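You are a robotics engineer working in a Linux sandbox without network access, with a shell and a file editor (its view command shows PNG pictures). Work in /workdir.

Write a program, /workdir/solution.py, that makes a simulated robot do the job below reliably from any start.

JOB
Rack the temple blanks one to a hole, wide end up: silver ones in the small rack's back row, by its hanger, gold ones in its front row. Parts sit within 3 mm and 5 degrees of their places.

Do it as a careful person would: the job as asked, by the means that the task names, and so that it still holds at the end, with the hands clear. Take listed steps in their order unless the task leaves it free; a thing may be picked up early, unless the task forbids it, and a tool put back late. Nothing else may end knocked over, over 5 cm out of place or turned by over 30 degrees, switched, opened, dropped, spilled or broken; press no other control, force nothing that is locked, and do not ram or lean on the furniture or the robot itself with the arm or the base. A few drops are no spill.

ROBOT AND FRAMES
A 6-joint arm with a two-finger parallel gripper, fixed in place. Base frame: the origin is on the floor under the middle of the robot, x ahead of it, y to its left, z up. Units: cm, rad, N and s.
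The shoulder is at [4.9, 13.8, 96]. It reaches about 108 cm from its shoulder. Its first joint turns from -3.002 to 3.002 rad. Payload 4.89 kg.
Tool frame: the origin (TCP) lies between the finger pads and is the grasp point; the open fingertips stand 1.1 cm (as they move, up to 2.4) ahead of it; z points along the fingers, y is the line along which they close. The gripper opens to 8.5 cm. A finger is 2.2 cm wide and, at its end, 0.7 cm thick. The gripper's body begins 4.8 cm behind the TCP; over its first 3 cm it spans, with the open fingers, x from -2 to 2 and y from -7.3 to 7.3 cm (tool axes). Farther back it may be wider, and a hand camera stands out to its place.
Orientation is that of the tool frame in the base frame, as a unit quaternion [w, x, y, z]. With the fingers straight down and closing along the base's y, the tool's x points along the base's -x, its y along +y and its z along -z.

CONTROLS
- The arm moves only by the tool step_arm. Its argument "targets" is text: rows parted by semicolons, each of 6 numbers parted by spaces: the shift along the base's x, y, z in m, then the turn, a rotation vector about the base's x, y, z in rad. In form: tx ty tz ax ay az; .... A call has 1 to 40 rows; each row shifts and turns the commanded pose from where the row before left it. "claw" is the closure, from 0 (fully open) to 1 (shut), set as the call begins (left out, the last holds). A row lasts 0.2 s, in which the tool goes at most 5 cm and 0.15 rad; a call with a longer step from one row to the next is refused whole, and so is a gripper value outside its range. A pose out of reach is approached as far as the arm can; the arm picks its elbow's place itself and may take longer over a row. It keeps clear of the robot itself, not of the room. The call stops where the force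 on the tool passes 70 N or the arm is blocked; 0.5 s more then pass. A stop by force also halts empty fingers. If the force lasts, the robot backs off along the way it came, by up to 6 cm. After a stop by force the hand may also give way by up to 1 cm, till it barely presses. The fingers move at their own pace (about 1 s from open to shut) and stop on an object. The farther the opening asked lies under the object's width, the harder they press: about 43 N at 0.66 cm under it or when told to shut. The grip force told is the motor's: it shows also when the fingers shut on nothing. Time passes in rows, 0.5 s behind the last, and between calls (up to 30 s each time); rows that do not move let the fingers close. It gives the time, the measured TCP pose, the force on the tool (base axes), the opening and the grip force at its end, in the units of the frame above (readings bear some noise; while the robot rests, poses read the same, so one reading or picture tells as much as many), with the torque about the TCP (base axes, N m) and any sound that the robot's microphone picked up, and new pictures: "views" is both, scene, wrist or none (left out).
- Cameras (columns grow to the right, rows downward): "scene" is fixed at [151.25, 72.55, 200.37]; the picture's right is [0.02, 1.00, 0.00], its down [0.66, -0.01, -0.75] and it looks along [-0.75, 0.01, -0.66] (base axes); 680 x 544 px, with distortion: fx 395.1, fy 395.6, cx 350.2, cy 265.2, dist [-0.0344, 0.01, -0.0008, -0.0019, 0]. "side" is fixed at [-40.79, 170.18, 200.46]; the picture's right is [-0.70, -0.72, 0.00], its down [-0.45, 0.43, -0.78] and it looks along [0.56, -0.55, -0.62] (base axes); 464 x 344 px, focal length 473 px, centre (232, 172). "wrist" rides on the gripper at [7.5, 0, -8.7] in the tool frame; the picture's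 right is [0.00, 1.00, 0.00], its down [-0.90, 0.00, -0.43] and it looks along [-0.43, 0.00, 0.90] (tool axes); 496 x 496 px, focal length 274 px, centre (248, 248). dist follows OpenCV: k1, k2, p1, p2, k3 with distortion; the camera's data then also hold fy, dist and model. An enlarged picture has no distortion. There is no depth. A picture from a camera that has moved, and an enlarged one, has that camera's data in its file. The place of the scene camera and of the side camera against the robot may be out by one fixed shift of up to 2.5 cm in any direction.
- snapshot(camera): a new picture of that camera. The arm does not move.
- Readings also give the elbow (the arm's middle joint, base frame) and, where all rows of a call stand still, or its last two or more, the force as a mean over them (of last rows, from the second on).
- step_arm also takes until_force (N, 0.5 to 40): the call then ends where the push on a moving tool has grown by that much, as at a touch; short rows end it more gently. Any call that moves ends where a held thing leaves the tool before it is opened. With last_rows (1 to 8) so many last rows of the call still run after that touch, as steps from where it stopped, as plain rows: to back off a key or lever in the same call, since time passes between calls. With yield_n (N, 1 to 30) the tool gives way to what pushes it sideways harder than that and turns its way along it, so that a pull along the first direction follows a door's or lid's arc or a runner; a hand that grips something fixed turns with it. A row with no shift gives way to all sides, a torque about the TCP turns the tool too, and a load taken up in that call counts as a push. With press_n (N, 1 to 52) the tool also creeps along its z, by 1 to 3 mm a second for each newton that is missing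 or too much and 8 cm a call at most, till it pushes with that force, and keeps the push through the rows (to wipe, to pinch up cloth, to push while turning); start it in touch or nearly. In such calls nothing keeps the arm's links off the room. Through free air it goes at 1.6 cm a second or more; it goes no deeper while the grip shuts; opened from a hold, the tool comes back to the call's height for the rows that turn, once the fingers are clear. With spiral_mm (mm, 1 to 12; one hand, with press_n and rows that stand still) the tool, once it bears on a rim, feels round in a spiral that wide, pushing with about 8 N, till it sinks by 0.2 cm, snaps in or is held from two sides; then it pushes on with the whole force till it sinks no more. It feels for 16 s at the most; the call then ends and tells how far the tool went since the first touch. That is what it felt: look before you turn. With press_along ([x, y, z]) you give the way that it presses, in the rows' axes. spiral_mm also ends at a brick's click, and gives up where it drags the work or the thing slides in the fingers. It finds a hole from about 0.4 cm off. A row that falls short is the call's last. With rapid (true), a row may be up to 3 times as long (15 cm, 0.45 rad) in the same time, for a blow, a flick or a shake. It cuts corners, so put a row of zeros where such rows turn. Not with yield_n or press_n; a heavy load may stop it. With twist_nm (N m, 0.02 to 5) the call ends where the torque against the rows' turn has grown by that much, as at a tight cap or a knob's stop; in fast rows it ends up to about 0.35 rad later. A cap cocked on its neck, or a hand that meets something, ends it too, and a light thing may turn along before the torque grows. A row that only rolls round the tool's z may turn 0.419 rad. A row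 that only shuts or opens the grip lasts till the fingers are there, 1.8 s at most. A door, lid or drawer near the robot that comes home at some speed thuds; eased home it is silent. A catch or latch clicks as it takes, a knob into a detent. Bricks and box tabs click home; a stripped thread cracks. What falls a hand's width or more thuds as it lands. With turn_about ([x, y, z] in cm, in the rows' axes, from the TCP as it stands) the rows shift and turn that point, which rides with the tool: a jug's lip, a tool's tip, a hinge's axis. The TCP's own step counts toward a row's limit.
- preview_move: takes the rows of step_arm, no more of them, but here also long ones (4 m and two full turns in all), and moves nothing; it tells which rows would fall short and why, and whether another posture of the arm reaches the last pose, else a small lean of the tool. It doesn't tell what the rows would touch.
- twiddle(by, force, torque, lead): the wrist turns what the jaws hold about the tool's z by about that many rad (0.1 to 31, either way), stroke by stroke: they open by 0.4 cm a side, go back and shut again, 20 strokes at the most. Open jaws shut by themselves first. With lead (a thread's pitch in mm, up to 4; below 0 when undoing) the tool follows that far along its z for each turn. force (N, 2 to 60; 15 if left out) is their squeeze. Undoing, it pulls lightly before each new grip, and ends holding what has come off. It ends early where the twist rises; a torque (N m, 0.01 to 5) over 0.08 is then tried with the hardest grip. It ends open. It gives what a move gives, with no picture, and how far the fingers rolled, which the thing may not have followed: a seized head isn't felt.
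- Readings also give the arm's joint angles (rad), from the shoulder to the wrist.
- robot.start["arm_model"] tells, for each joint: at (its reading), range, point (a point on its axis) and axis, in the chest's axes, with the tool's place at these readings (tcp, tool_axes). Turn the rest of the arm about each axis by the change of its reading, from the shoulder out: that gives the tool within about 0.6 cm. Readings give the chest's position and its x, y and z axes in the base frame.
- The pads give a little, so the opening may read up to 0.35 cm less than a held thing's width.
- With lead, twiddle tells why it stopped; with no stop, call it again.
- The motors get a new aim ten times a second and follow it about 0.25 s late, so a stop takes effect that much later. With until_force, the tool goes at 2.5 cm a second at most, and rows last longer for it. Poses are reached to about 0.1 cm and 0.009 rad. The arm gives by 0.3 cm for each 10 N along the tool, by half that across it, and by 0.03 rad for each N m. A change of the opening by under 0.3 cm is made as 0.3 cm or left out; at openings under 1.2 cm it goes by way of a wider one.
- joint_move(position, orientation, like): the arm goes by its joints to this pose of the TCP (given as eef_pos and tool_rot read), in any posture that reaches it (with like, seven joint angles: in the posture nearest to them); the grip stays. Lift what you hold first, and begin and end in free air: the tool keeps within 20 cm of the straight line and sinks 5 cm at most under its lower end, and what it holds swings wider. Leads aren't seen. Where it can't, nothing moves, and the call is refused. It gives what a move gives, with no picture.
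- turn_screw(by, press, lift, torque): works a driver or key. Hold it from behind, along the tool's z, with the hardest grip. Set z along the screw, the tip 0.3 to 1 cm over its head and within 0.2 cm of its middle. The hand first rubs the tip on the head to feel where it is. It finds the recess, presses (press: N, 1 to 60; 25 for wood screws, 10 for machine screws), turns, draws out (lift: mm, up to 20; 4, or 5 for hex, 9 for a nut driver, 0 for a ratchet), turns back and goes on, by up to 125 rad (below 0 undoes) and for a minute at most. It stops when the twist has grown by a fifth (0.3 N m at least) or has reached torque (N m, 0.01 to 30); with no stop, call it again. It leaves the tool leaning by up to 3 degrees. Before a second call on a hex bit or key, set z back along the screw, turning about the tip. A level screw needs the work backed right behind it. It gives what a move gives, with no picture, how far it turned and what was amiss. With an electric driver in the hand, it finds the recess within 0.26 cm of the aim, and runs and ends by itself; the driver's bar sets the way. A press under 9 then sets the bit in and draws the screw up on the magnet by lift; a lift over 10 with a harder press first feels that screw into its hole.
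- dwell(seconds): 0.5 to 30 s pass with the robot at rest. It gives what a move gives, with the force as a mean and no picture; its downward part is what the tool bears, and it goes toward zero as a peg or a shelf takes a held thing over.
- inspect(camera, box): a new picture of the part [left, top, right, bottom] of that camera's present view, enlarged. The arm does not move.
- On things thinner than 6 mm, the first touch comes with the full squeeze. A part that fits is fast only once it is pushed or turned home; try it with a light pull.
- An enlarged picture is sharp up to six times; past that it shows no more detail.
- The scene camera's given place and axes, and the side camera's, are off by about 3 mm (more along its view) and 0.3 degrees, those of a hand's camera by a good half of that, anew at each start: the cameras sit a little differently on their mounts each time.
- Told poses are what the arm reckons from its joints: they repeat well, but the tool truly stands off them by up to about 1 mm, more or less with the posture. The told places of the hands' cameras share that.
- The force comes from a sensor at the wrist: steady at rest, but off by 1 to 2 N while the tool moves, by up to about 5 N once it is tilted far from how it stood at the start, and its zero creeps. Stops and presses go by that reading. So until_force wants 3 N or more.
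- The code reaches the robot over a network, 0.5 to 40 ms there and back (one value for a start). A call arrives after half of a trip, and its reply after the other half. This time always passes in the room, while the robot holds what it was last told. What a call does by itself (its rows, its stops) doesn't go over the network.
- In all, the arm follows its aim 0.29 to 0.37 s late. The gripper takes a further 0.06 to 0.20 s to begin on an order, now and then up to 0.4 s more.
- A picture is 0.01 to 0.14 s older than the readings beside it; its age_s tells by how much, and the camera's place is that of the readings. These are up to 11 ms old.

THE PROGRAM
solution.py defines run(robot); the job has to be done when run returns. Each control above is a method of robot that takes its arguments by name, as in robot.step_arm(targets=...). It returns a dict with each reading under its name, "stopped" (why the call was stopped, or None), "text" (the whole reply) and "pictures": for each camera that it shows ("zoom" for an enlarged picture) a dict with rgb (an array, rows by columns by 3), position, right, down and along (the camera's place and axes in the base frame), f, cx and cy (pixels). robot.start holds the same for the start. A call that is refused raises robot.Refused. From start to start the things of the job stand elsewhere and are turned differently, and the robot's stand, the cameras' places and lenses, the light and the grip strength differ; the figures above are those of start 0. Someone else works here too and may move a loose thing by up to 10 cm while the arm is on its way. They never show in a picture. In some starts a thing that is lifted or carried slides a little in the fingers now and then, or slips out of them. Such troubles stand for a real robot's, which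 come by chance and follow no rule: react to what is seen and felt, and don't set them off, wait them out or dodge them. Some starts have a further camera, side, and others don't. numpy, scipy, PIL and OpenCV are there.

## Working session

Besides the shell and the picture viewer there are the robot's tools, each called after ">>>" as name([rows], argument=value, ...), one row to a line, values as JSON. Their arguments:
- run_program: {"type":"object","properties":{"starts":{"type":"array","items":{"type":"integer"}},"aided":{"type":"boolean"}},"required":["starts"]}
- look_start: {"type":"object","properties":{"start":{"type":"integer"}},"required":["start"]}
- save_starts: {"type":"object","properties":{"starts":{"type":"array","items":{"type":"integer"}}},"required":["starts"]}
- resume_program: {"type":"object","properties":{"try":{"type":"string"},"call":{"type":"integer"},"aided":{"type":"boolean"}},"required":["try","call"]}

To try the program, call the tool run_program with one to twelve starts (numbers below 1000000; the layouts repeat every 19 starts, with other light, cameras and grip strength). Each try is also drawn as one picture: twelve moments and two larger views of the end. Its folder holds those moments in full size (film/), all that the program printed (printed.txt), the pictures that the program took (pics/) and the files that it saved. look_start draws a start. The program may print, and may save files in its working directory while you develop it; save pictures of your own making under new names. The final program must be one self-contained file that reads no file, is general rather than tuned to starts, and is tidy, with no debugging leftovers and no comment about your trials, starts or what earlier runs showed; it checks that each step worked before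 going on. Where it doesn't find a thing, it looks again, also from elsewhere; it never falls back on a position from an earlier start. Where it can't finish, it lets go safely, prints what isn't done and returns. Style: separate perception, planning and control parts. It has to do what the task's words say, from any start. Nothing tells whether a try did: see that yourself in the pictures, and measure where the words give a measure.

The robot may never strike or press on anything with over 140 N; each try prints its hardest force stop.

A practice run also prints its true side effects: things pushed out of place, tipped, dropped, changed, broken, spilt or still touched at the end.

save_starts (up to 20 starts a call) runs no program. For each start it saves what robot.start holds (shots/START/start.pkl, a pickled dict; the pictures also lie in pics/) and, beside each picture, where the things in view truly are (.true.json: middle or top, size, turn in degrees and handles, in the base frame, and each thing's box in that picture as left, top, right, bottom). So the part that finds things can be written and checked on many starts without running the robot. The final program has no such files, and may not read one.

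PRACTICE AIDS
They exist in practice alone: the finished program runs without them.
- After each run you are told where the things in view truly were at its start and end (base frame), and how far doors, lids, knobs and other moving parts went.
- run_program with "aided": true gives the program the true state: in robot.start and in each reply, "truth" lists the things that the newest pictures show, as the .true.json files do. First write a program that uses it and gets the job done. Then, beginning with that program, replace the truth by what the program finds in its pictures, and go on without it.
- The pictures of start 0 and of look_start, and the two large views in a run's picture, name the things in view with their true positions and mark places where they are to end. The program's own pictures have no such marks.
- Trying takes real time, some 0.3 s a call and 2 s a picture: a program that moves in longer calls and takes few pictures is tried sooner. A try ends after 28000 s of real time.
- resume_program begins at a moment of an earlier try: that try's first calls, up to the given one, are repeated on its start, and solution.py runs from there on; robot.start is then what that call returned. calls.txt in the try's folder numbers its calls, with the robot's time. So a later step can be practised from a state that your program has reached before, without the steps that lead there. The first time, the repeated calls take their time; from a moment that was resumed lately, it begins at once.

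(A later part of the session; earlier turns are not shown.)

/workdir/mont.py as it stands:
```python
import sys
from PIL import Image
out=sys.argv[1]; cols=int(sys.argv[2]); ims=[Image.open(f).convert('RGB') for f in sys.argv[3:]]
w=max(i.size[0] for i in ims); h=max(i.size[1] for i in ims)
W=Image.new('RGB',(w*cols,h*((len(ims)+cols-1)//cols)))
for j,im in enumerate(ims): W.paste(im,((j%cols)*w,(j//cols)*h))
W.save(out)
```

View /workdir/tmp/a.png

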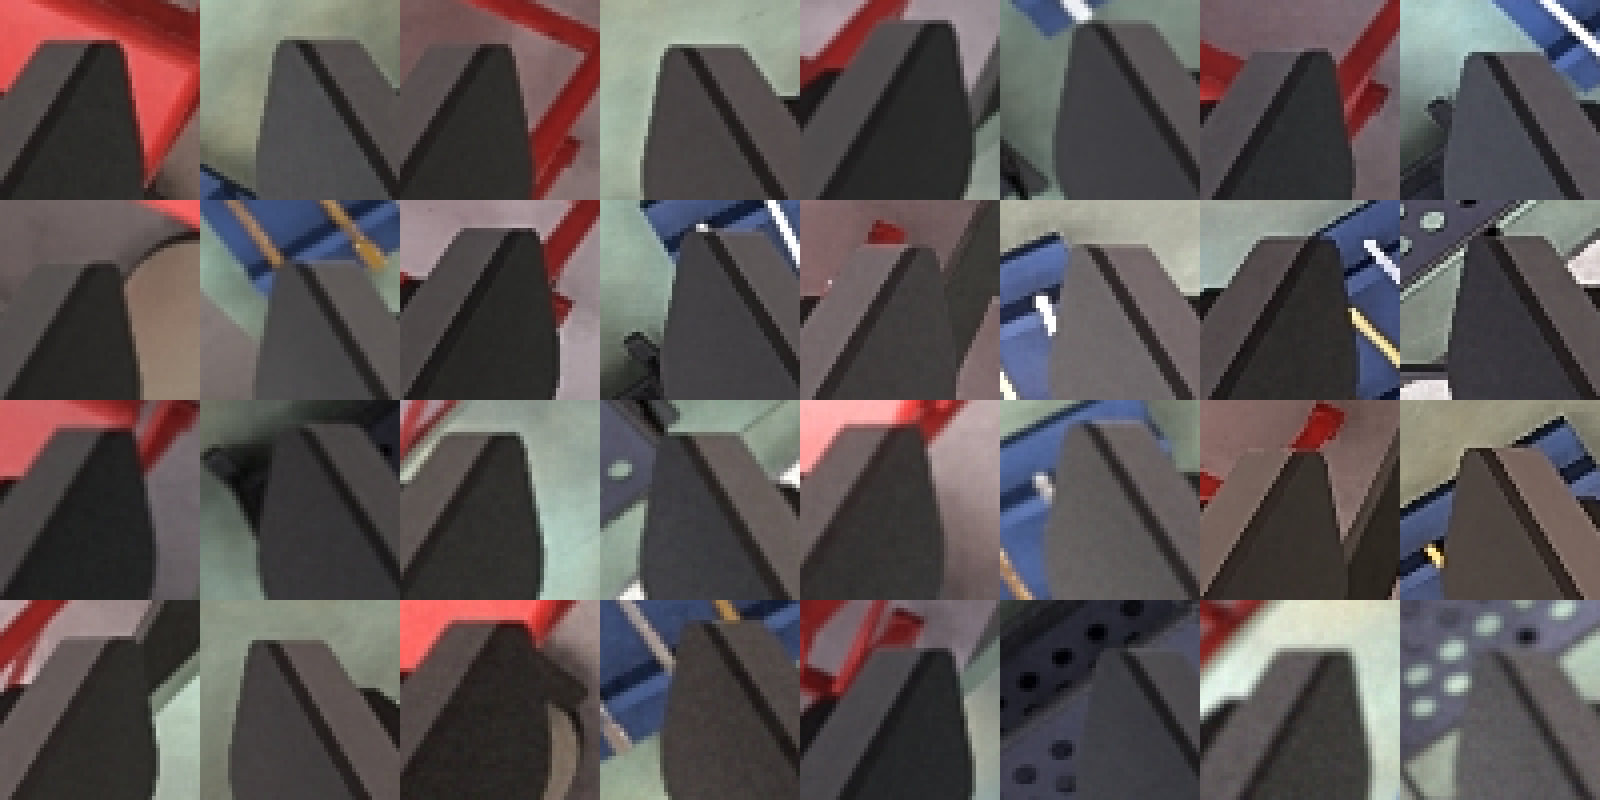

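```bash
cd /workdir; cat > solution.py <<'EOF'
import numpy as np
from scipy.spatial.transform import Rotation as Rot
np.set_printoptions(precision=3,suppress=True,linewidth=200)
Z=np.array([0,0,1.])
def pose(r):
    w,x,y,z=r['tool_rot']
    return np.array(r['eef_pos'],float), Rot.from_quat([x,y,z,w]).as_matrix()
class H:
    def __init__(s,robot): s.robot=robot; s.r=robot.start
    def go(s,p,R,claw=None,views=None,v=4.5,still=2,tag='',**kw):
        p0,R0=pose(s.r)
        d=np.array(p)-p0; rv=Rot.from_matrix(R@R0.T).as_rotvec()
        n=int(max(np.linalg.norm(d)/v,np.linalg.norm(rv)/0.14))+1
        row=' '.join('%.6f'%v for v in list(d/n/100)+list(rv/n))
        if claw is not None: kw['claw']=claw
        if views: kw['views']=views
        s.r=s.robot.step_arm(targets=';'.join([row]*n+['0 0 0 0 0 0']*still),**kw)
        p1,R1=pose(s.r)
        print(tag,s.r['time'],'at',p1,'err',p1-p,np.degrees(Rot.from_matrix(R1@R.T).as_rotvec()),'F',s.r['contact_force'],'w',s.r['width'],s.r['gripper_force'],s.r['stopped'],s.r['joint angles'])
        return s.r
    def zoom_at(s,P,half=50):
        c=s.robot.start['pictures']['scene']; q=P-c['position']
        u=c['cx']+c['f']*(q@c['right'])/(q@c['along']); v=c['cy']+c['f']*(q@c['down'])/(q@c['along'])
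        s.robot.inspect(camera='scene',box=[int(u-half*1.25),int(v-half),int(u+half*1.25),int(v+half)])
def frame(z,x): return np.stack([x,np.cross(z,x),z],1)
def run(robot):
    h=H(robot)
    T=robot.start['truth']
    f=np.array([1,1,0])/2**.5;l=np.array([-1,1,0])/2**.5
    o=np.array([60.6,50.7,0])
    Rv=frame(-Z,-f)
    spot=o-f*15
    h.go(spot+Z*95,Rv,views='wrist')
    for w in (2.0,0.8):
        h.go(spot+Z*80,Rv,claw=1-w/8.5,still=6,tag='above')
        h.go(spot+Z*77.5,Rv,v=0.1,until_force=3,tag='touch')
        print(h.r['text'])
    h.go(spot+Z*88,Rv,claw=1-2/8.5)
    b=[t for t in T if t['size'][2]==10.4 and 'silver' in t['name']][2]
    print(b)
    y=np.radians(b['yaw']+90); hd=np.array([np.cos(y),np.sin(y),0]); a=np.radians(25)
    R=frame(-np.cos(a)*Z-np.sin(a)*hd,-np.cos(a)*hd+np.sin(a)*Z)
    g=np.array(b['centre'])+4.9*hd
    tcp=g-1.7*R[:,2]
    h.go(tcp+Z*10,R,views='wrist',tag='pre')
    h.go(tcp+Z*3,R,views='wrist',tag='pre')
    h.go(tcp,R,views='wrist',v=1,tag='down')
    h.go(tcp,R,claw=1,still=5,views='wrist',tag='close')
    h.zoom_at(g)
    p0,R0=pose(h.r)
    tip=R0.T@(np.array(b['centre'])-5.2*hd-p0); ax=R0.T@hd
    print('tip',tip,ax)
    h.go(tcp+Z*4,R,views='wrist',tag='lift')
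    h.go(tcp+Z*17,R,tag='lift')
    Ri=frame(np.cos(a)*f-np.sin(a)*Z,-np.cos(a)*Z-np.sin(a)*f)
    hole=o+2.1*f+(0.4+1.62*2)*l
    h.go(hole-12*f+Z*86-Ri@tip,Ri,views='wrist',tag='front')
    h.go(hole+Z*84-Ri@tip,Ri,views='wrist',tag='over')
    robot.inspect(camera='wrist',box=[168,68,328,228])
    h.zoom_at(hole+Z*88)
    h.go(hole+Z*81-Ri@tip,Ri,views='wrist',tag='in1',v=0.25,until_force=4)
    h.go(hole+Z*76-Ri@tip,Ri,views='wrist',tag='in2',v=0.2,until_force=4)
    print([t for t in h.r['truth'] if t['tilt']<45])
    h.zoom_at(hole+Z*85-f*12,70)
    p,Rn=pose(h.r)
    h.go(p+Z*0.5,Ri,tag='up')
    h.go(p+Z*0.5,Ri,claw=1-1.3/8.5,still=5,views='wrist',tag='open')
    h.go(p+Z*0.5-Ri[:,2]*5,Ri,v=1.5,views='wrist',tag='back')
    print([t for t in h.r['truth'] if t['tilt']<45])
    h.go(p+Z*3-Ri[:,2]*12,Ri,claw=0,views='wrist',tag='back')
    print([t for t in h.r['truth'] if t['tilt']<45])
    h.zoom_at(hole+Z*85,40)
EOF
```

```text
(no output)
```

>>> run_program(starts=[7], aided=true)

```text
start 7: the program ran to its end; ended at 47 s after 25 calls; force stops 0; side effects: none; picture: runs/004_start7/film.png
truly, at the start (base frame, cm): silver temple blank middle [32.3, 66.5, 78.1], turned -28.0 degrees; gold temple blank middle [34.7, 64.9, 78.1], turned -25.0 degrees; gold temple blank middle [37.9, 63.4, 78.1], turned -28.0 degrees; silver temple blank middle [40.7, 62.2, 78.1], turned -26.0 degrees; gold temple blank middle [43.4, 60.5, 78.1], turned -26.0 degrees; silver temple blank middle [46.5, 59.2, 78.1], turned -28.0 degrees; silver temple blank middle [49.1, 57.9, 78.1], turned -25.0 degrees; gold temple blank middle [64.7, 35.7, 78.1], turned -56.0 degrees; silver temple blank middle [66.3, 32.5, 78.1], turned -59.0 degrees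; gold temple blank middle [68.0, 30.0, 78.1], turned -57.0 degrees; silver temple blank middle [69.9, 27.5, 78.1], turned -57.0 degrees; silver temple blank middle [71.4, 24.4, 78.1], turned -59.0 degrees; gold temple blank middle [73.2, 22.1, 78.1], turned -56.0 degrees; gold temple blank middle [75.0, 19.1, 78.1], turned -59.0 degrees; small coating rack middle [60.6, 50.7, 91.2], turned -45.0 degrees; ribbed board middle [69.8, 27.3, 77.0], turned -58.0 degrees
truly, at the end (base frame, cm): silver temple blank middle [32.3, 66.5, 78.1], turned -28.0 degrees; gold temple blank middle [34.7, 64.9, 78.1], turned -25.0 degrees; gold temple blank middle [37.9, 63.4, 78.1], turned -28.0 degrees; silver temple blank middle [40.7, 62.2, 78.1], turned -26.0 degrees; gold temple blank middle [43.4, 60.5, 78.1], turned -26.0 degrees; silver temple blank middle [59.3, 54.4, 83.2], turned -45.0 degrees; silver temple blank middle [49.2, 57.8, 78.1], turned -22.0 degrees; gold temple blank middle [64.7, 35.7, 78.1], turned -56.0 degrees; silver temple blank middle [66.3, 32.5, 78.1], turned -59.0 degrees; gold temple blank middle [68.0, 30.0, 78.1], turned -57.0 degrees; silver temple blank middle [69.9, 27.5, 78.1], turned -57.0 degrees; silver temple blank middle [71.4, 24.4, 78.1], turned -59.0 degrees; gold temple blank middle [73.2, 22.1, 78.1], turned -56.0 degrees; gold temple blank middle [75.0, 19.1, 78.1], turned -59.0 degrees; small coating rack middle [60.6, 50.7, 91.2], turned -45.0 degrees; ribbed board middle [40.6, 62.1, 77.0], turned -27.0 degrees
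.011  0.1   -0.212] F [0.4, 0.0, 1.4] w 0.76 38.6 None [0.548, 0.667, 0.0, 1.922, 3.711, 1.36, -0.098]
in1 36.3 at [58.26 53.78 91.79] err [ 0.009  0.138 -0.003] [-0.119 -0.505 -0.314] F [0.7, 0.3, 1.6] w 0.76 38.6 None [0.553, 0.738, 0.0, 1.915, 3.784, 1.368, -0.103]
in2 40.4 at [58.3  53.59 88.78] err [ 0.049 -0.052  1.987] [-0.027  0.123  0.084] F [0.8, 1.0, 2.6] w 0.76 39.1 stopped in row 18: the force on the tool changed by as much as was asked; the commanded pose now lies on the row's line, as far along as the tool got [0.546, 0.799, 0.0, 1.909, 3.831, 1.353, -0.103]
[{'name': 'silver temple blank', 'centre': [59.5, 54.7, 83.2], 'size': [0.8, 0.3, 10.4], 'yaw': -45.0, 'tilt': 0, 'foot_top_z': [78.0, 88.4]}, {'name': 'small coating rack', 'centre': [60.6, 50.7, 91.2], 'size': [15.2, 13.5, 30.5], 'yaw': -45.0, 'tilt': 0, 'foot_top_z': [76.0, 106.5]}, {'name': 'ribbed board', 'centre': [40.6, 62.1, 77.0], 'size': [23.0, 12.4, 2.0], 'yaw': -27.0, 'tilt': 0, 'foot_top_z': [76.0, 78.0]}]
up 41.7 at [58.3  53.59 89.3 ] err [0.   0.   0.02] [-0.103  0.053 -0.033] F [1.4, 0.5, 1.3] w 0.76 38.3 None [0.546, 0.787, 0.0, 1.911, 3.821, 1.354, -0.103]
open 43.6 at [58.3  53.59 89.3 ] err [0.   0.   0.02] [-0.103  0.053 -0.033] F [1.3, 0.5, 1.2] w 1.35 0.0 None [0.546, 0.787, 0.0, 1.913, 3.821, 1.354, -0.103]
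back 45.4 at [55.07 50.36 91.31] err [-0.026 -0.026 -0.083] [ 0.197 -0.165  0.107] F [1.3, 0.8, 1.4] w 1.35 0.0 None [0.524, 0.696, 0.0, 2.056, 3.878, 1.332, -0.112]
[{'name': 'silver temple blank', 'centre': [59.3, 54.4, 83.2], 'size': [0.8, 0.3, 10.4], 'yaw': -45.0, 'tilt': 4, 'foot_top_z': [78.0, 88.4]}, {'name': 'small coating rack', 'centre': [60.6, 50.7, 91.2], 'size': [15.2, 13.5, 30.5], 'yaw': -45.0, 'tilt': 0, 'foot_top_z': [76.0, 106.5]}, {'name': 'ribbed board', 'centre': [40.6, 62.1, 77.0], 'size': [23.0, 12.4, 2.0], 'yaw': -27.0, 'tilt': 0, 'foot_top_z': [76.0, 78.0]}]
back 46.9 at [50.6  45.92 96.85] err [-0.01   0.02  -0.001] [-0.103  0.053 -0.033] F [1.0, 0.4, 1.2] w 8.53 0.0 None [0.483, 0.473, 0.0, 2.243, 3.833, 1.297, -0.131]
[{'name': 'silver temple blank', 'centre': [59.3, 54.4, 83.2], 'size': [0.8, 0.3, 10.4], 'yaw': -45.0, 'tilt': 4, 'foot_top_z': [78.0, 88.4]}, {'name': 'small coating rack', 'centre': [60.6, 50.7, 91.2], 'size': [15.2, 13.5, 30.5], 'yaw': -45.0, 'tilt': 0, 'foot_top_z': [76.0, 106.5]}, {'name': 'ribbed board', 'centre': [40.6, 62.1, 77.0], 'size': [23.0, 12.4, 2.0], 'yaw': -27.0, 'tilt': 0, 'foot_top_z': [76.0, 78.0]}]
```

```bash
cd /workdir; head -60 runs/004_start7/printed.txt | cut -c1-230 | grep -v "^chest\|^elbow\|^joint\|^wrist_t\|^tool_rot"; P=runs/004_start7/pics; ls $P | grep png | tr '\n' ' '; python3 mont.py tmp/a.png 4 $(ls $P/*wrist.png | tail -n +3) $(ls $P/*zoom.png | sed -n 2p)
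```

```text
 2.3 at [50.03 40.1  95.03] err [0.037 0.007 0.03 ] [0.168 0.194 0.028] F [0.3, 0.6, 0.2] w 8.53 0.1 None [0.511, 0.307, 0.0, 1.721, 2.026, 1.567, -0.276]
above 5.0 at [50.02 40.06 79.92] err [ 0.027 -0.033 -0.08 ] [-0.018 -0.256  0.028] F [0.4, 0.5, 0.2] w 2.05 0.1 None [0.513, 0.524, 0.0, 1.869, 2.396, 1.573, -0.272]
touch 9.1 at [50.   40.07 78.39] err [ 0.007 -0.023  0.89 ] [-0.018 -0.256  0.028] F [0.3, 0.2, 0.4] w 2.05 0.1 stopped in row 18: the force on the tool changed by as much as was asked; the commanded pose now lies on the row's lin
time: 9.1
eef_pos: [50.0, 40.07, 78.39]
contact_force: [0.3, 0.2, 0.4]
width: 2.05
gripper_force: 0.1
stopped in row 18: the force on the tool changed by as much as was asked; the commanded pose now lies on the row's line, as far along as the tool got
above 11.1 at [49.96 40.1  80.02] err [-0.033  0.007  0.02 ] [-0.256  0.018  0.028] F [0.3, 0.8, -0.5] w 0.89 0.1 None [0.515, 0.524, 0.0, 1.864, 2.384, 1.574, -0.271]
touch 15.3 at [49.94 40.13 78.39] err [-0.053  0.037  0.89 ] [-0.256  0.018  0.028] F [0.6, 0.4, 0.5] w 0.89 0.1 stopped in row 18: the force on the tool changed by as much as was asked; the commanded pose now lies on the row's li
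time: 15.3
eef_pos: [49.94, 40.13, 78.39]
contact_force: [0.6, 0.4, 0.5]
width: 0.89
gripper_force: 0.1
stopped in row 18: the force on the tool changed by as much as was asked; the commanded pose now lies on the row's line, as far along as the tool got
 17.0 at [49.97 40.07 88.01] err [-0.023 -0.023  0.01 ] [0.168 0.194 0.028] F [0.3, 0.1, -0.5] w 1.97 0.0 None [0.51, 0.393, 0.0, 1.806, 2.199, 1.567, -0.276]
{'name': 'silver temple blank', 'centre': [46.5, 59.2, 78.1], 'size': [0.8, 0.3, 10.4], 'yaw': -28.0, 'tilt': 90, 'foot_top_z': [77.9, 78.2]}
pre 19.3 at [49.13 64.17 89.58] err [-0.008  0.009 -0.061] [ 0.073 -0.058 -0.149] F [-0.4, 0.1, -1.7] w 1.97 0.1 None [0.838, 1.112, 0.0, 0.438, 1.127, 1.674, -0.22]
pre 20.8 at [49.16 64.16 82.64] err [ 0.022 -0.001 -0.001] [ 0.073 -0.058 -0.149] F [-0.3, 0.8, -1.1] w 1.97 0.1 None [0.836, 1.133, 0.0, 0.574, 1.285, 1.674, -0.22]
down 22.4 at [49.19 64.17 79.67] err [0.052 0.009 0.029] [ 0.073 -0.131  0.288] F [-0.5, 0.8, -0.6] w 1.97 0.0 None [0.838, 1.154, 0.0, 0.611, 1.34, 1.677, -0.227]
close 24.3 at [49.08 64.18 79.68] err [-0.058  0.019  0.039] [-0.441  0.315 -0.209] F [-1.0, 0.3, 2.1] w 0.76 38.8 None [0.838, 1.164, 0.0, 0.588, 1.319, 1.672, -0.218]
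tip [ 9.071 -0.101  6.085] [-0.902  0.004 -0.431]
lift 25.6 at [49.19 64.13 83.68] err [ 0.052 -0.031  0.039] [ 0.593 -0.079  0.324] F [-0.3, 0.5, -1.4] w 0.76 38.3 None [0.836, 1.115, 0.0, 0.581, 1.283, 1.67, -0.23]
lift 27.4 at [49.08 64.05 96.52] err [-0.058 -0.111 -0.121] [-0.102 -0.033 -0.237] F [-0.7, 0.8, -1.4] w 0.76 38.7 None [0.836, 1.215, 0.0, 0.051, 0.84, 1.674, -0.218]
front 31.0 at [49.8  45.39 96.8 ] err [0.035 0.234 0.007] [0.005 0.136 0.23 ] F [0.2, 0.1, 1.9] w 0.76 38.9 None [0.478, 0.463, 0.0, 2.271, 3.847, 1.288, -0.134]
over 32.7 at [58.25 53.58 94.78] err [-0.001 -0.062 -0.013] [ 0.011  0.1   -0.212] F [0.4, 0.0, 1.4] w 0.76 38.6 None [0.548, 0.667, 0.0, 1.922, 3.711, 1.36, -0.098]
in1 36.3 at [58.26 53.78 91.79] err [ 0.009  0.138 -0.003] [-0.119 -0.505 -0.314] F [0.7, 0.3, 1.6] w 0.76 38.6 None [0.553, 0.738, 0.0, 1.915, 3.784, 1.368, -0.103]
in2 40.4 at [58.3  53.59 88.78] err [ 0.049 -0.052  1.987] [-0.027  0.123  0.084] F [0.8, 1.0, 2.6] w 0.76 39.1 stopped in row 18: the force on the tool changed by as much as was asked; the commanded pose now lies on the row's lin
[{'name': 'silver temple blank', 'centre': [59.5, 54.7, 83.2], 'size': [0.8, 0.3, 10.4], 'yaw': -45.0, 'tilt': 0, 'foot_top_z': [78.0, 88.4]}, {'name': 'small coating rack', 'centre': [60.6, 50.7, 91.2], 'size': [15.2, 13.5, 30.5]
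up 41.7 at [58.3  53.59 89.3 ] err [0.   0.   0.02] [-0.103  0.053 -0.033] F [1.4, 0.5, 1.3] w 0.76 38.3 None [0.546, 0.787, 0.0, 1.911, 3.821, 1.354, -0.103]
open 43.6 at [58.3  53.59 89.3 ] err [0.   0.   0.02] [-0.103  0.053 -0.033] F [1.3, 0.5, 1.2] w 1.35 0.0 None [0.546, 0.787, 0.0, 1.913, 3.821, 1.354, -0.103]
back 45.4 at [55.07 50.36 91.31] err [-0.026 -0.026 -0.083] [ 0.197 -0.165  0.107] F [1.3, 0.8, 1.4] w 1.35 0.0 None [0.524, 0.696, 0.0, 2.056, 3.878, 1.332, -0.112]
[{'name': 'silver temple blank', 'centre': [59.3, 54.4, 83.2], 'size': [0.8, 0.3, 10.4], 'yaw': -45.0, 'tilt': 4, 'foot_top_z': [78.0, 88.4]}, {'name': 'small coating rack', 'centre': [60.6, 50.7, 91.2], 'size': [15.2, 13.5, 30.5]
back 46.9 at [50.6  45.92 96.85] err [-0.01   0.02  -0.001] [-0.103  0.053 -0.033] F [1.0, 0.4, 1.2] w 8.53 0.0 None [0.483, 0.473, 0.0, 2.243, 3.833, 1.297, -0.131]
[{'name': 'silver temple blank', 'centre': [59.3, 54.4, 83.2], 'size': [0.8, 0.3, 10.4], 'yaw': -45.0, 'tilt': 4, 'foot_top_z': [78.0, 88.4]}, {'name': 'small coating rack', 'centre': [60.6, 50.7, 91.2], 'size': [15.2, 13.5, 30.5]
000_scene.png 000_side.png 000_wrist.png 001_wrist.png 009_wrist.png 010_wrist.png 012_wrist.png 013_wrist.png 014_zoom.png 015_wrist.png 018_wrist.png 019_wrist.png 021_zoom.png 022_zoom.png 023_wrist.png 024_wrist.png 026_zoom.png 028_wrist.png 029_wrist.png 031_wrist.png 032_zoom.png 
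```

View /workdir/tmp/a.png

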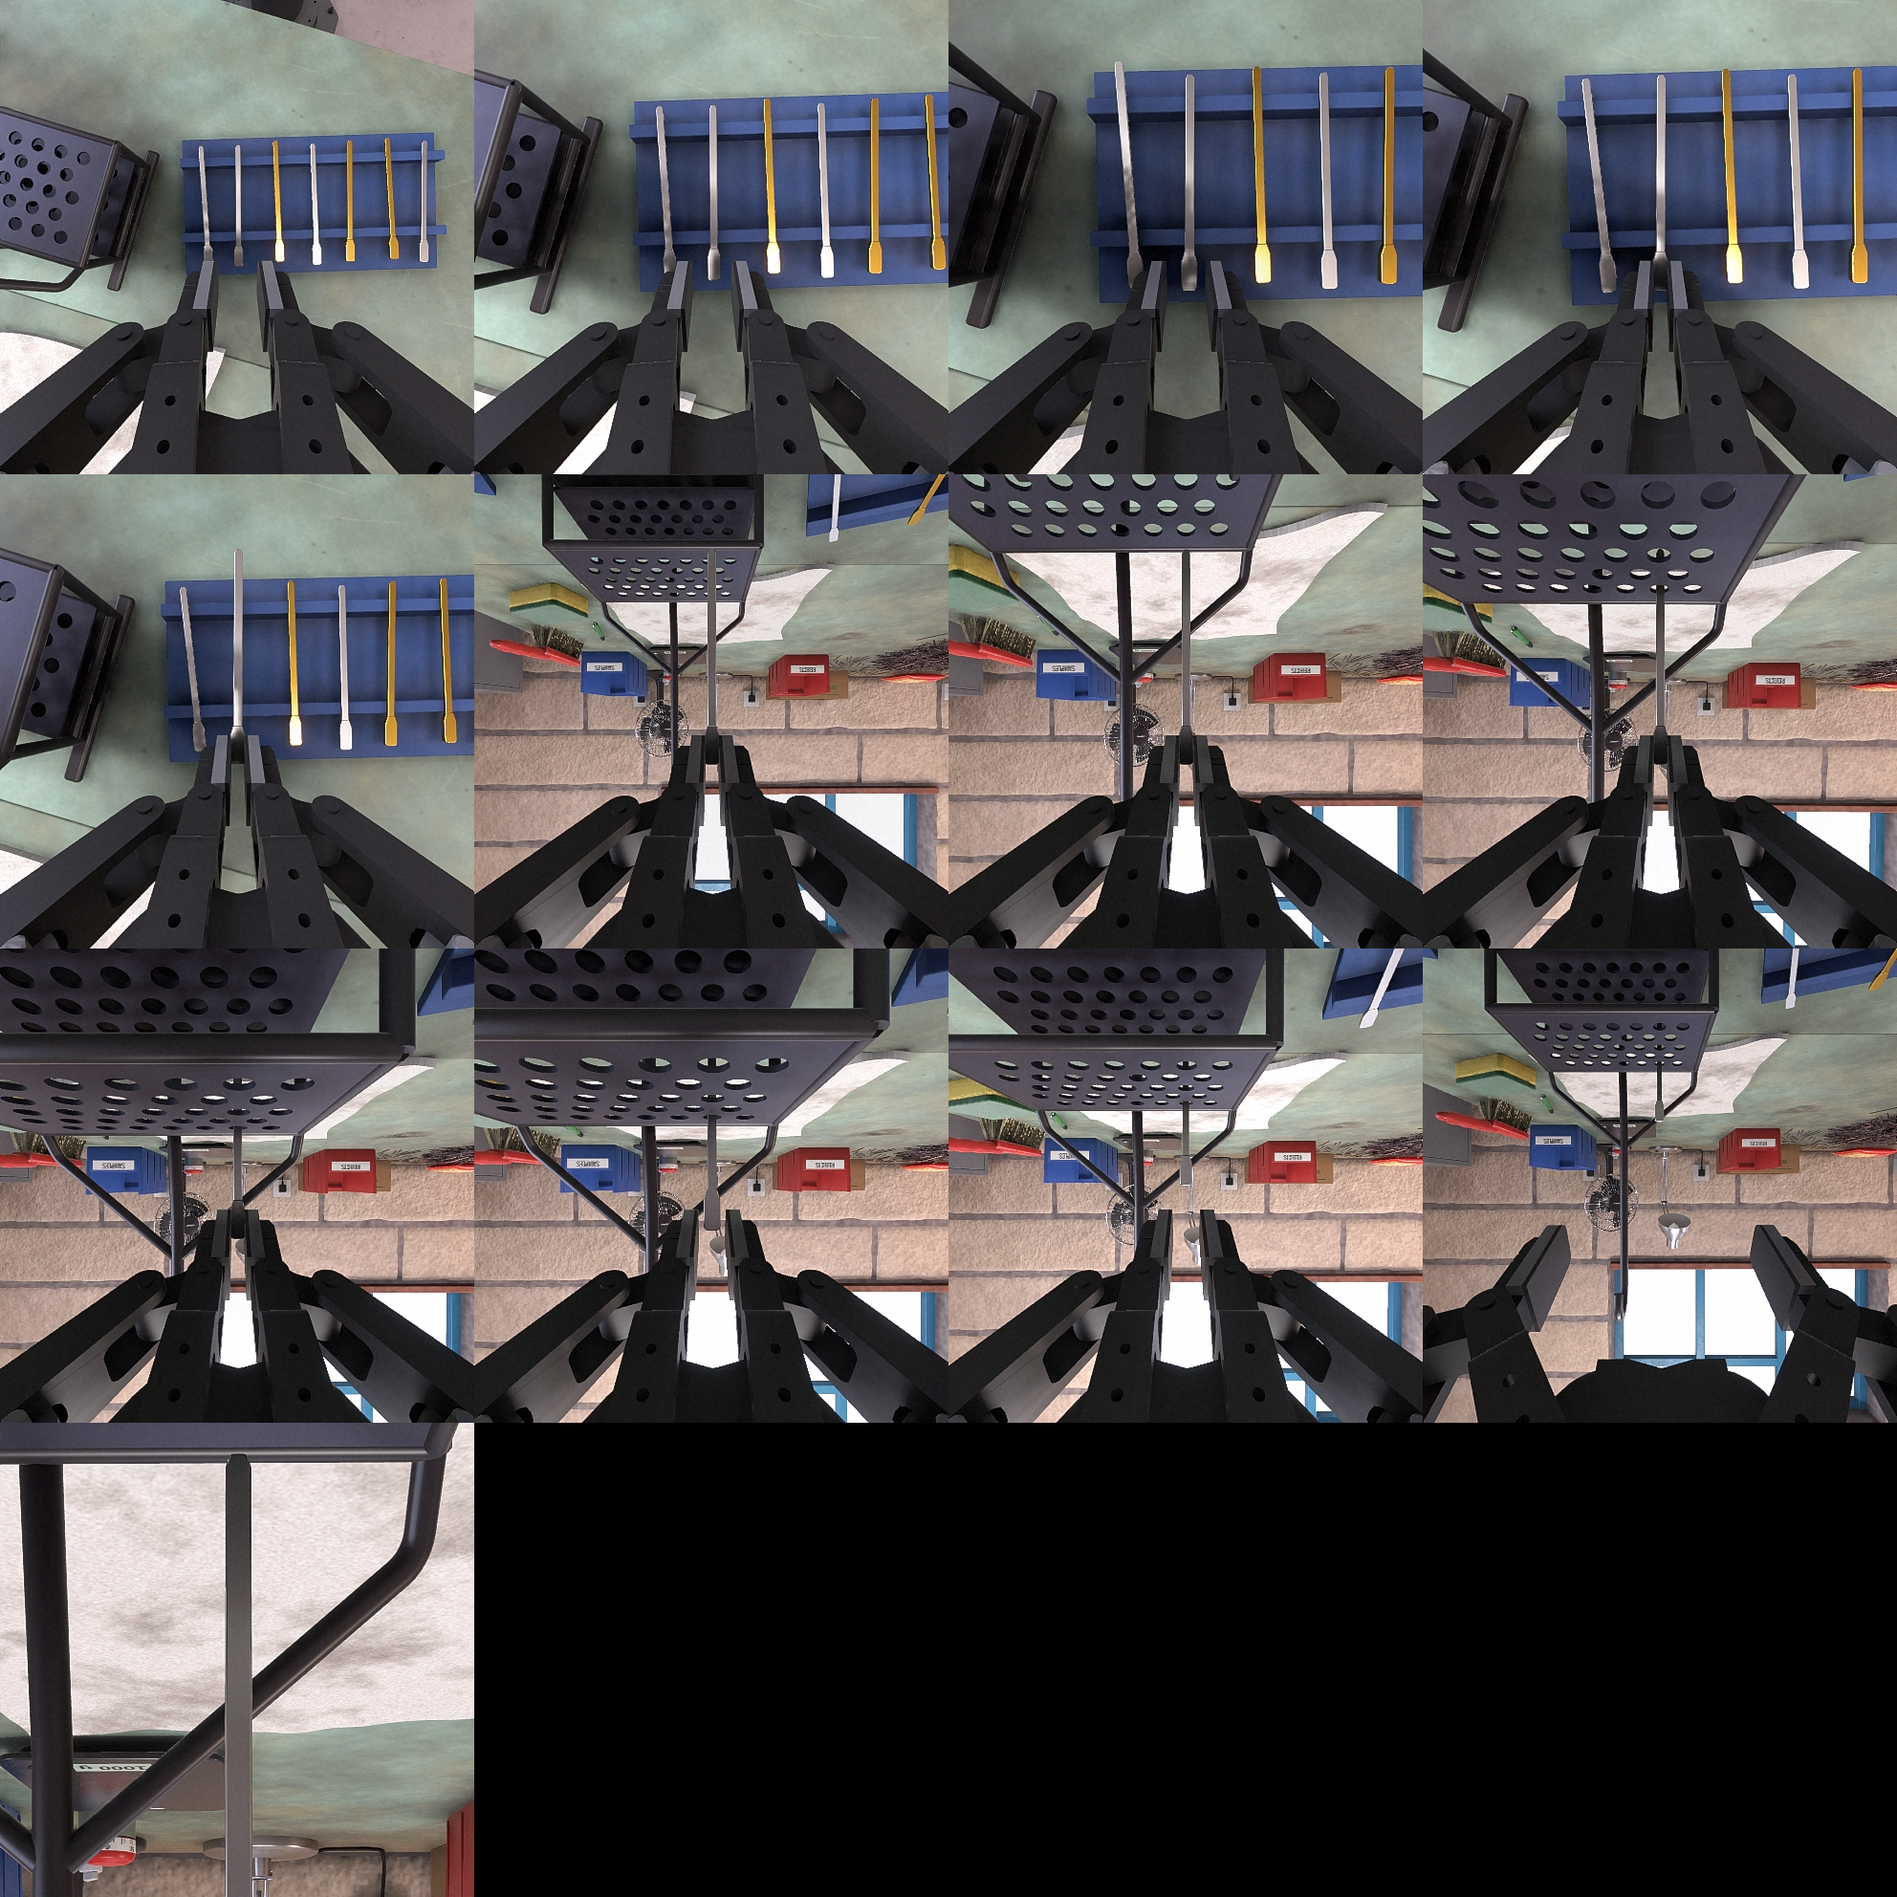

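```bash
cd /workdir; P=runs/004_start7/pics; python3 mont.py tmp/a.png 2 $P/014_zoom.png $P/022_zoom.png $P/026_zoom.png $P/032_zoom.png
```

```text
(no output)
```

View /workdir/tmp/a.png

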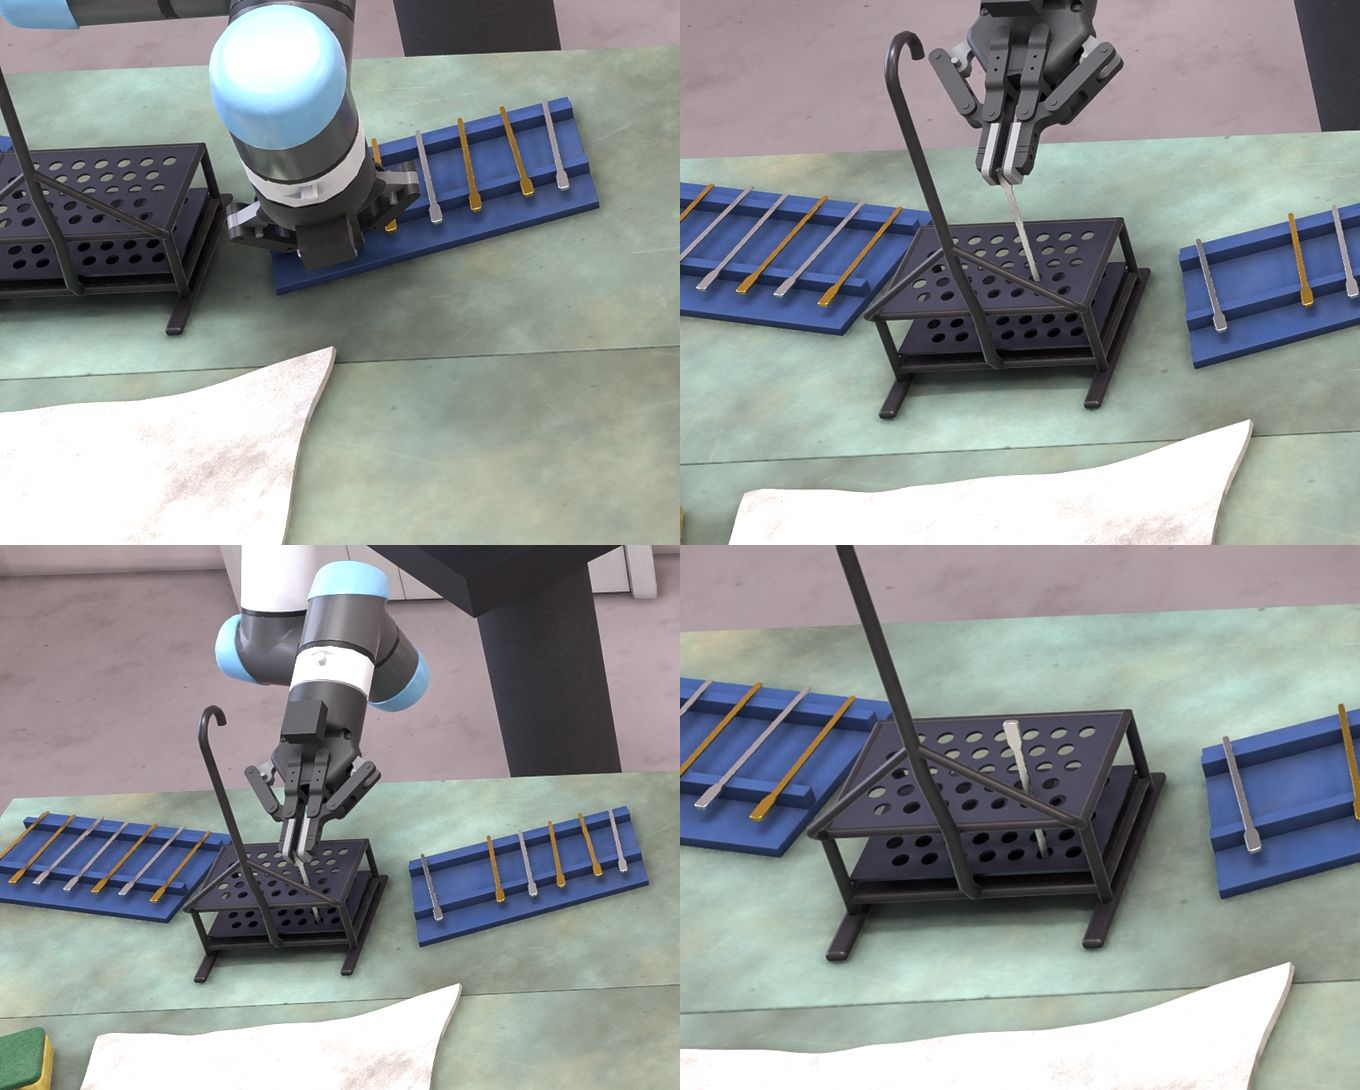

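```bash
cd /workdir; python3 - <<'EOF'
s=open('solution.py').read()
s=s[:s.index('def run')]+'''
def look(cam_pos,target,xdir):
    a=np.array(target,float)-cam_pos; a/=np.linalg.norm(a)
    dn=np.array(xdir,float); dn=dn-a*(dn@a); dn/=np.linalg.norm(dn)
    Cw=np.stack([np.cross(dn,a),dn,a],1)
    Ct=np.array([[0,1,0],[-0.9029,0,-0.4298],[-0.4298,0,0.9029]]).T
    R=Cw@Ct.T
    return np.array(cam_pos)-R@np.array([7.5,0,-8.85]),R
def run(robot):
    h=H(robot)
    T=robot.start['truth']
    f=np.array([1,1,0])/2**.5;l=np.array([-1,1,0])/2**.5
    o=np.array([60.6,50.7,0])
    Rv=frame(-Z,-f)
    c=o+Z*83-f*0.6
    h.go(o-f*15+Z*100,Rv)
    for off,t in [((-12,0,22),0),((-10,-8,20),0.5),((-10,8,20),-0.5),((-14,0,14),0),((-20,0,9),0),((-15,9,12),-0.5),((-15,-9,12),0.5),((-22,0,0.3),0),((-22,0,-1.5),0)]:
        cp=c+off[0]*f+off[1]*l+off[2]*Z
        if off[2]<1:
            a=np.radians(25)
            R=frame(np.cos(a)*f-np.sin(a)*Z,-np.cos(a)*Z-np.sin(a)*f); p=cp-R@np.array([7.5,0,-8.85])
        else: p,R=look(cp,c,np.cos(t)*f+np.sin(t)*l+Z*0.01)
        h.go(p,R,still=4)
        robot.inspect(camera='wrist',box=[128,128,368,368] if off[2]>1 else [148,108,348,308])
    h.go(o-f*15+Z*92,Rv,claw=1-1.5/8.5)
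    b=[t for t in T if t['size'][2]==10.4 and 'silver' in t['name']][2]
    y=np.radians(b['yaw']+90); hd=np.array([np.cos(y),np.sin(y),0]); a=np.radians(25)
    R=frame(-np.cos(a)*Z-np.sin(a)*hd,-np.cos(a)*hd+np.sin(a)*Z)
    g=np.array(b['centre'])+4.9*hd
    tcp=g-1.7*R[:,2]
    h.go(tcp+Z*10,R,tag='pre')
    h.go(tcp+Z*2,R,tag='pre')
    h.go(tcp,R,v=1,tag='down')
    h.go(tcp,R,claw=1,still=5,views='wrist',tag='close')
    p0,R0=pose(h.r)
    tip=R0.T@(np.array(b['centre'])-5.2*hd-p0); ax=R0.T@hd; tip[1]=0
    h.go(tcp+Z*4,R,tag='lift'); print(h.r.get('truth'))
    robot.inspect(camera='wrist',box=[123,60,373,310])
    h.go(tcp+Z*12,R,tag='lift')
    Ri=frame(np.cos(a)*f-np.sin(a)*Z,-np.cos(a)*Z-np.sin(a)*f)
    hole=o+2.1*f+(0.4+1.62*2)*l
    h.go(hole-12*f+Z*86-Ri@tip,Ri,tag='front')
    h.go(hole+Z*84-Ri@tip,Ri,tag='over')
    for k in range(3): h.go(hole+Z*84-Ri@tip,Ri,tag='over')
    for zt in (81.8,78.3):
        h.go(hole+Z*zt-Ri@tip,Ri,tag='in1',v=0.25,until_force=4)
        for d,n in ((f,'+f'),(-f,'-f'),(l,'+l'),(-l,'-l')):
            for s_ in (0,0.15,0.25,0.35,0.45,0.55):
                r=h.go(hole+Z*zt+d*s_-Ri@tip,Ri,still=3,tag='x')
                p,Rn=pose(r); e=p+Rn@tip-hole
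                print('PROBE',zt,n,s_,np.round([e@f,e@l,e[2]],3),np.round([np.dot(r['mean force'],f),np.dot(r['mean force'],l)],2),r['wrist_torque'],r['width'])
                if abs(np.dot(r['mean force'],d))>3.5: break
        h.go(hole+Z*zt-Ri@tip,Ri,views='wrist')
        print([t for t in h.r['truth'] if t['tilt']<45])
    h.go(hole+Z*76-Ri@tip,Ri,tag='in2',v=0.1,until_force=3)
    p,Rn=pose(h.r)
    h.go(p,Ri,claw=1-1.3/8.5,still=5,tag='open')
    h.go(p+Z*0.5-Ri[:,2]*5,Ri,v=1.5,views='wrist',tag='back')
    print([t for t in h.r['truth'] if t['tilt']<45])
'''
open('solution.py','w').write(s)
EOF
```

```text
(no output)
```

>>> run_program(starts=[7], aided=true)

```text
start 7: the program ran to its end; ended at 131 s after 87 calls; force stops 0; side effects: none; picture: runs/005_start7/film.png
truly, at the start (base frame, cm): silver temple blank middle [32.3, 66.5, 78.1], turned -28.0 degrees; gold temple blank middle [34.7, 64.9, 78.1], turned -25.0 degrees; gold temple blank middle [37.9, 63.4, 78.1], turned -28.0 degrees; silver temple blank middle [40.7, 62.2, 78.1], turned -26.0 degrees; gold temple blank middle [43.4, 60.5, 78.1], turned -26.0 degrees; silver temple blank middle [46.5, 59.2, 78.1], turned -28.0 degrees; silver temple blank middle [49.1, 57.9, 78.1], turned -25.0 degrees; gold temple blank middle [64.7, 35.7, 78.1], turned -56.0 degrees; silver temple blank middle [66.3, 32.5, 78.1], turned -59.0 degrees; gold temple blank middle [68.0, 30.0, 78.1], turned -57.0 degrees; silver temple blank middle [69.9, 27.5, 78.1], turned -57.0 degrees; silver temple blank middle [71.4, 24.4, 78.1], turned -59.0 degrees; gold temple blank middle [73.2, 22.1, 78.1], turned -56.0 degrees; gold temple blank middle [75.0, 19.1, 78.1], turned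 -59.0 degrees; small coating rack middle [60.6, 50.7, 91.2], turned -45.0 degrees; ribbed board middle [69.8, 27.3, 77.0], turned -58.0 degrees
truly, at the end (base frame, cm): silver temple blank middle [32.3, 66.5, 78.1], turned -28.0 degrees; gold temple blank middle [34.7, 64.9, 78.1], turned -25.0 degrees; gold temple blank middle [37.9, 63.4, 78.1], turned -28.0 degrees; silver temple blank middle [40.7, 62.2, 78.1], turned -26.0 degrees; gold temple blank middle [43.4, 60.5, 78.1], turned -26.0 degrees; silver temple blank middle [59.8, 54.8, 83.2], turned -45.0 degrees; silver temple blank middle [49.1, 57.9, 78.1], turned -25.0 degrees; gold temple blank middle [64.7, 35.7, 78.1], turned -56.0 degrees; silver temple blank middle [66.3, 32.5, 78.1], turned -59.0 degrees; gold temple blank middle [68.0, 30.0, 78.1], turned -57.0 degrees; silver temple blank middle [69.9, 27.5, 78.1], turned -57.0 degrees; silver temple blank middle [71.4, 24.4, 78.1], turned -59.0 degrees; gold temple blank middle [73.2, 22.1, 78.1], turned -56.0 degrees; gold temple blank middle [75.0, 19.1, 78.1], turned -59.0 degrees; small coating rack middle [61.0, 50.6, 91.2], turned -45.0 degrees; ribbed board middle [40.6, 62.1, 77.0], turned -27.0 degrees
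, 0.794, 0.0, 1.902, 3.812, 1.349, -0.11]
PROBE 78.3 -l 0.25 [-0.01  -0.292 78.273] [1.27 2.18] [-0.06, 0.22, 0.02] 0.76
x 121.3 at [58.7  53.46 89.02] err [-0.013 -0.006 -0.038] [ 0.108 -0.135 -0.222] F [0.4, 2.0, 1.6] w 0.76 38.6 None [0.543, 0.798, 0.0, 1.904, 3.829, 1.356, -0.103]
PROBE 78.3 -l 0.35 [ 0.019 -0.354 78.267] [1.75 1.62] [-0.12, 0.23, 0.0] 0.76
x 122.8 at [58.73 53.41 89.12] err [-0.054  0.015  0.062] [ 0.198 -0.098 -0.165] F [-0.8, 2.5, 2.1] w 0.76 38.8 None [0.541, 0.796, 0.0, 1.904, 3.828, 1.351, -0.101]
PROBE 78.3 -l 0.45 [ 0.012 -0.393 78.367] [1.43 2.25] [-0.02, 0.27, 0.08] 0.76
x 124.2 at [58.88 53.31 89.03] err [ 0.026 -0.014 -0.028] [-0.342  0.125 -0.16 ] F [0.1, 2.7, 2.1] w 0.76 38.7 None [0.538, 0.794, 0.0, 1.904, 3.817, 1.351, -0.108]
PROBE 78.3 -l 0.55 [-0.054 -0.611 78.264] [2.02 2.06] [-0.04, 0.26, 0.08] 0.76
 125.5 at [58.53 53.7  89.1 ] err [ 0.065 -0.013  0.042] [-0.185 -0.323  0.115] F [1.2, -0.1, 1.4] w 0.76 38.4 None [0.546, 0.798, 0.0, 1.904, 3.826, 1.354, -0.108]
[{'name': 'silver temple blank', 'centre': [59.7, 54.8, 83.6], 'size': [0.8, 0.3, 10.4], 'yaw': -45.0, 'tilt': 1, 'foot_top_z': [78.4, 88.8]}, {'name': 'small coating rack', 'centre': [61.0, 50.6, 91.2], 'size': [15.2, 13.5, 30.5], 'yaw': -45.0, 'tilt': 0, 'foot_top_z': [76.0, 106.5]}, {'name': 'ribbed board', 'centre': [40.6, 62.1, 77.0], 'size': [23.0, 12.4, 2.0], 'yaw': -27.0, 'tilt': 0, 'foot_top_z': [76.0, 78.0]}]
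in2 127.5 at [58.5  53.68 88.7 ] err [ 0.035 -0.033  1.942] [-0.039 -0.263  0.083] F [1.1, 0.6, 2.4] w 0.76 38.4 stopped in row 7: the force on the tool changed by as much as was asked; the commanded pose now lies on the row's line, as far along as the tool got [0.546, 0.806, 0.0, 1.904, 3.838, 1.353, -0.106]
open 129.3 at [58.49 53.69 88.7 ] err [-0.01  0.01  0.  ] [0.034 0.319 0.274] F [0.5, 0.3, 2.0] w 1.35 0.0 None [0.545, 0.801, 0.0, 1.904, 3.824, 1.349, -0.103]
back 131.2 at [55.31 50.46 91.23] err [ 0.014 -0.016 -0.083] [0.039 0.216 0.104] F [0.5, 0.7, 2.1] w 1.35 0.0 None [0.522, 0.695, 0.0, 2.049, 3.862, 1.328, -0.112]
[{'name': 'silver temple blank', 'centre': [59.8, 54.8, 83.2], 'size': [0.8, 0.3, 10.4], 'yaw': -45.0, 'tilt': 0, 'foot_top_z': [78.0, 88.4]}, {'name': 'small coating rack', 'centre': [61.0, 50.6, 91.2], 'size': [15.2, 13.5, 30.5], 'yaw': -45.0, 'tilt': 0, 'foot_top_z': [76.0, 106.5]}, {'name': 'ribbed board', 'centre': [40.6, 62.1, 77.0], 'size': [23.0, 12.4, 2.0], 'yaw': -27.0, 'tilt': 0, 'foot_top_z': [76.0, 78.0]}]
```

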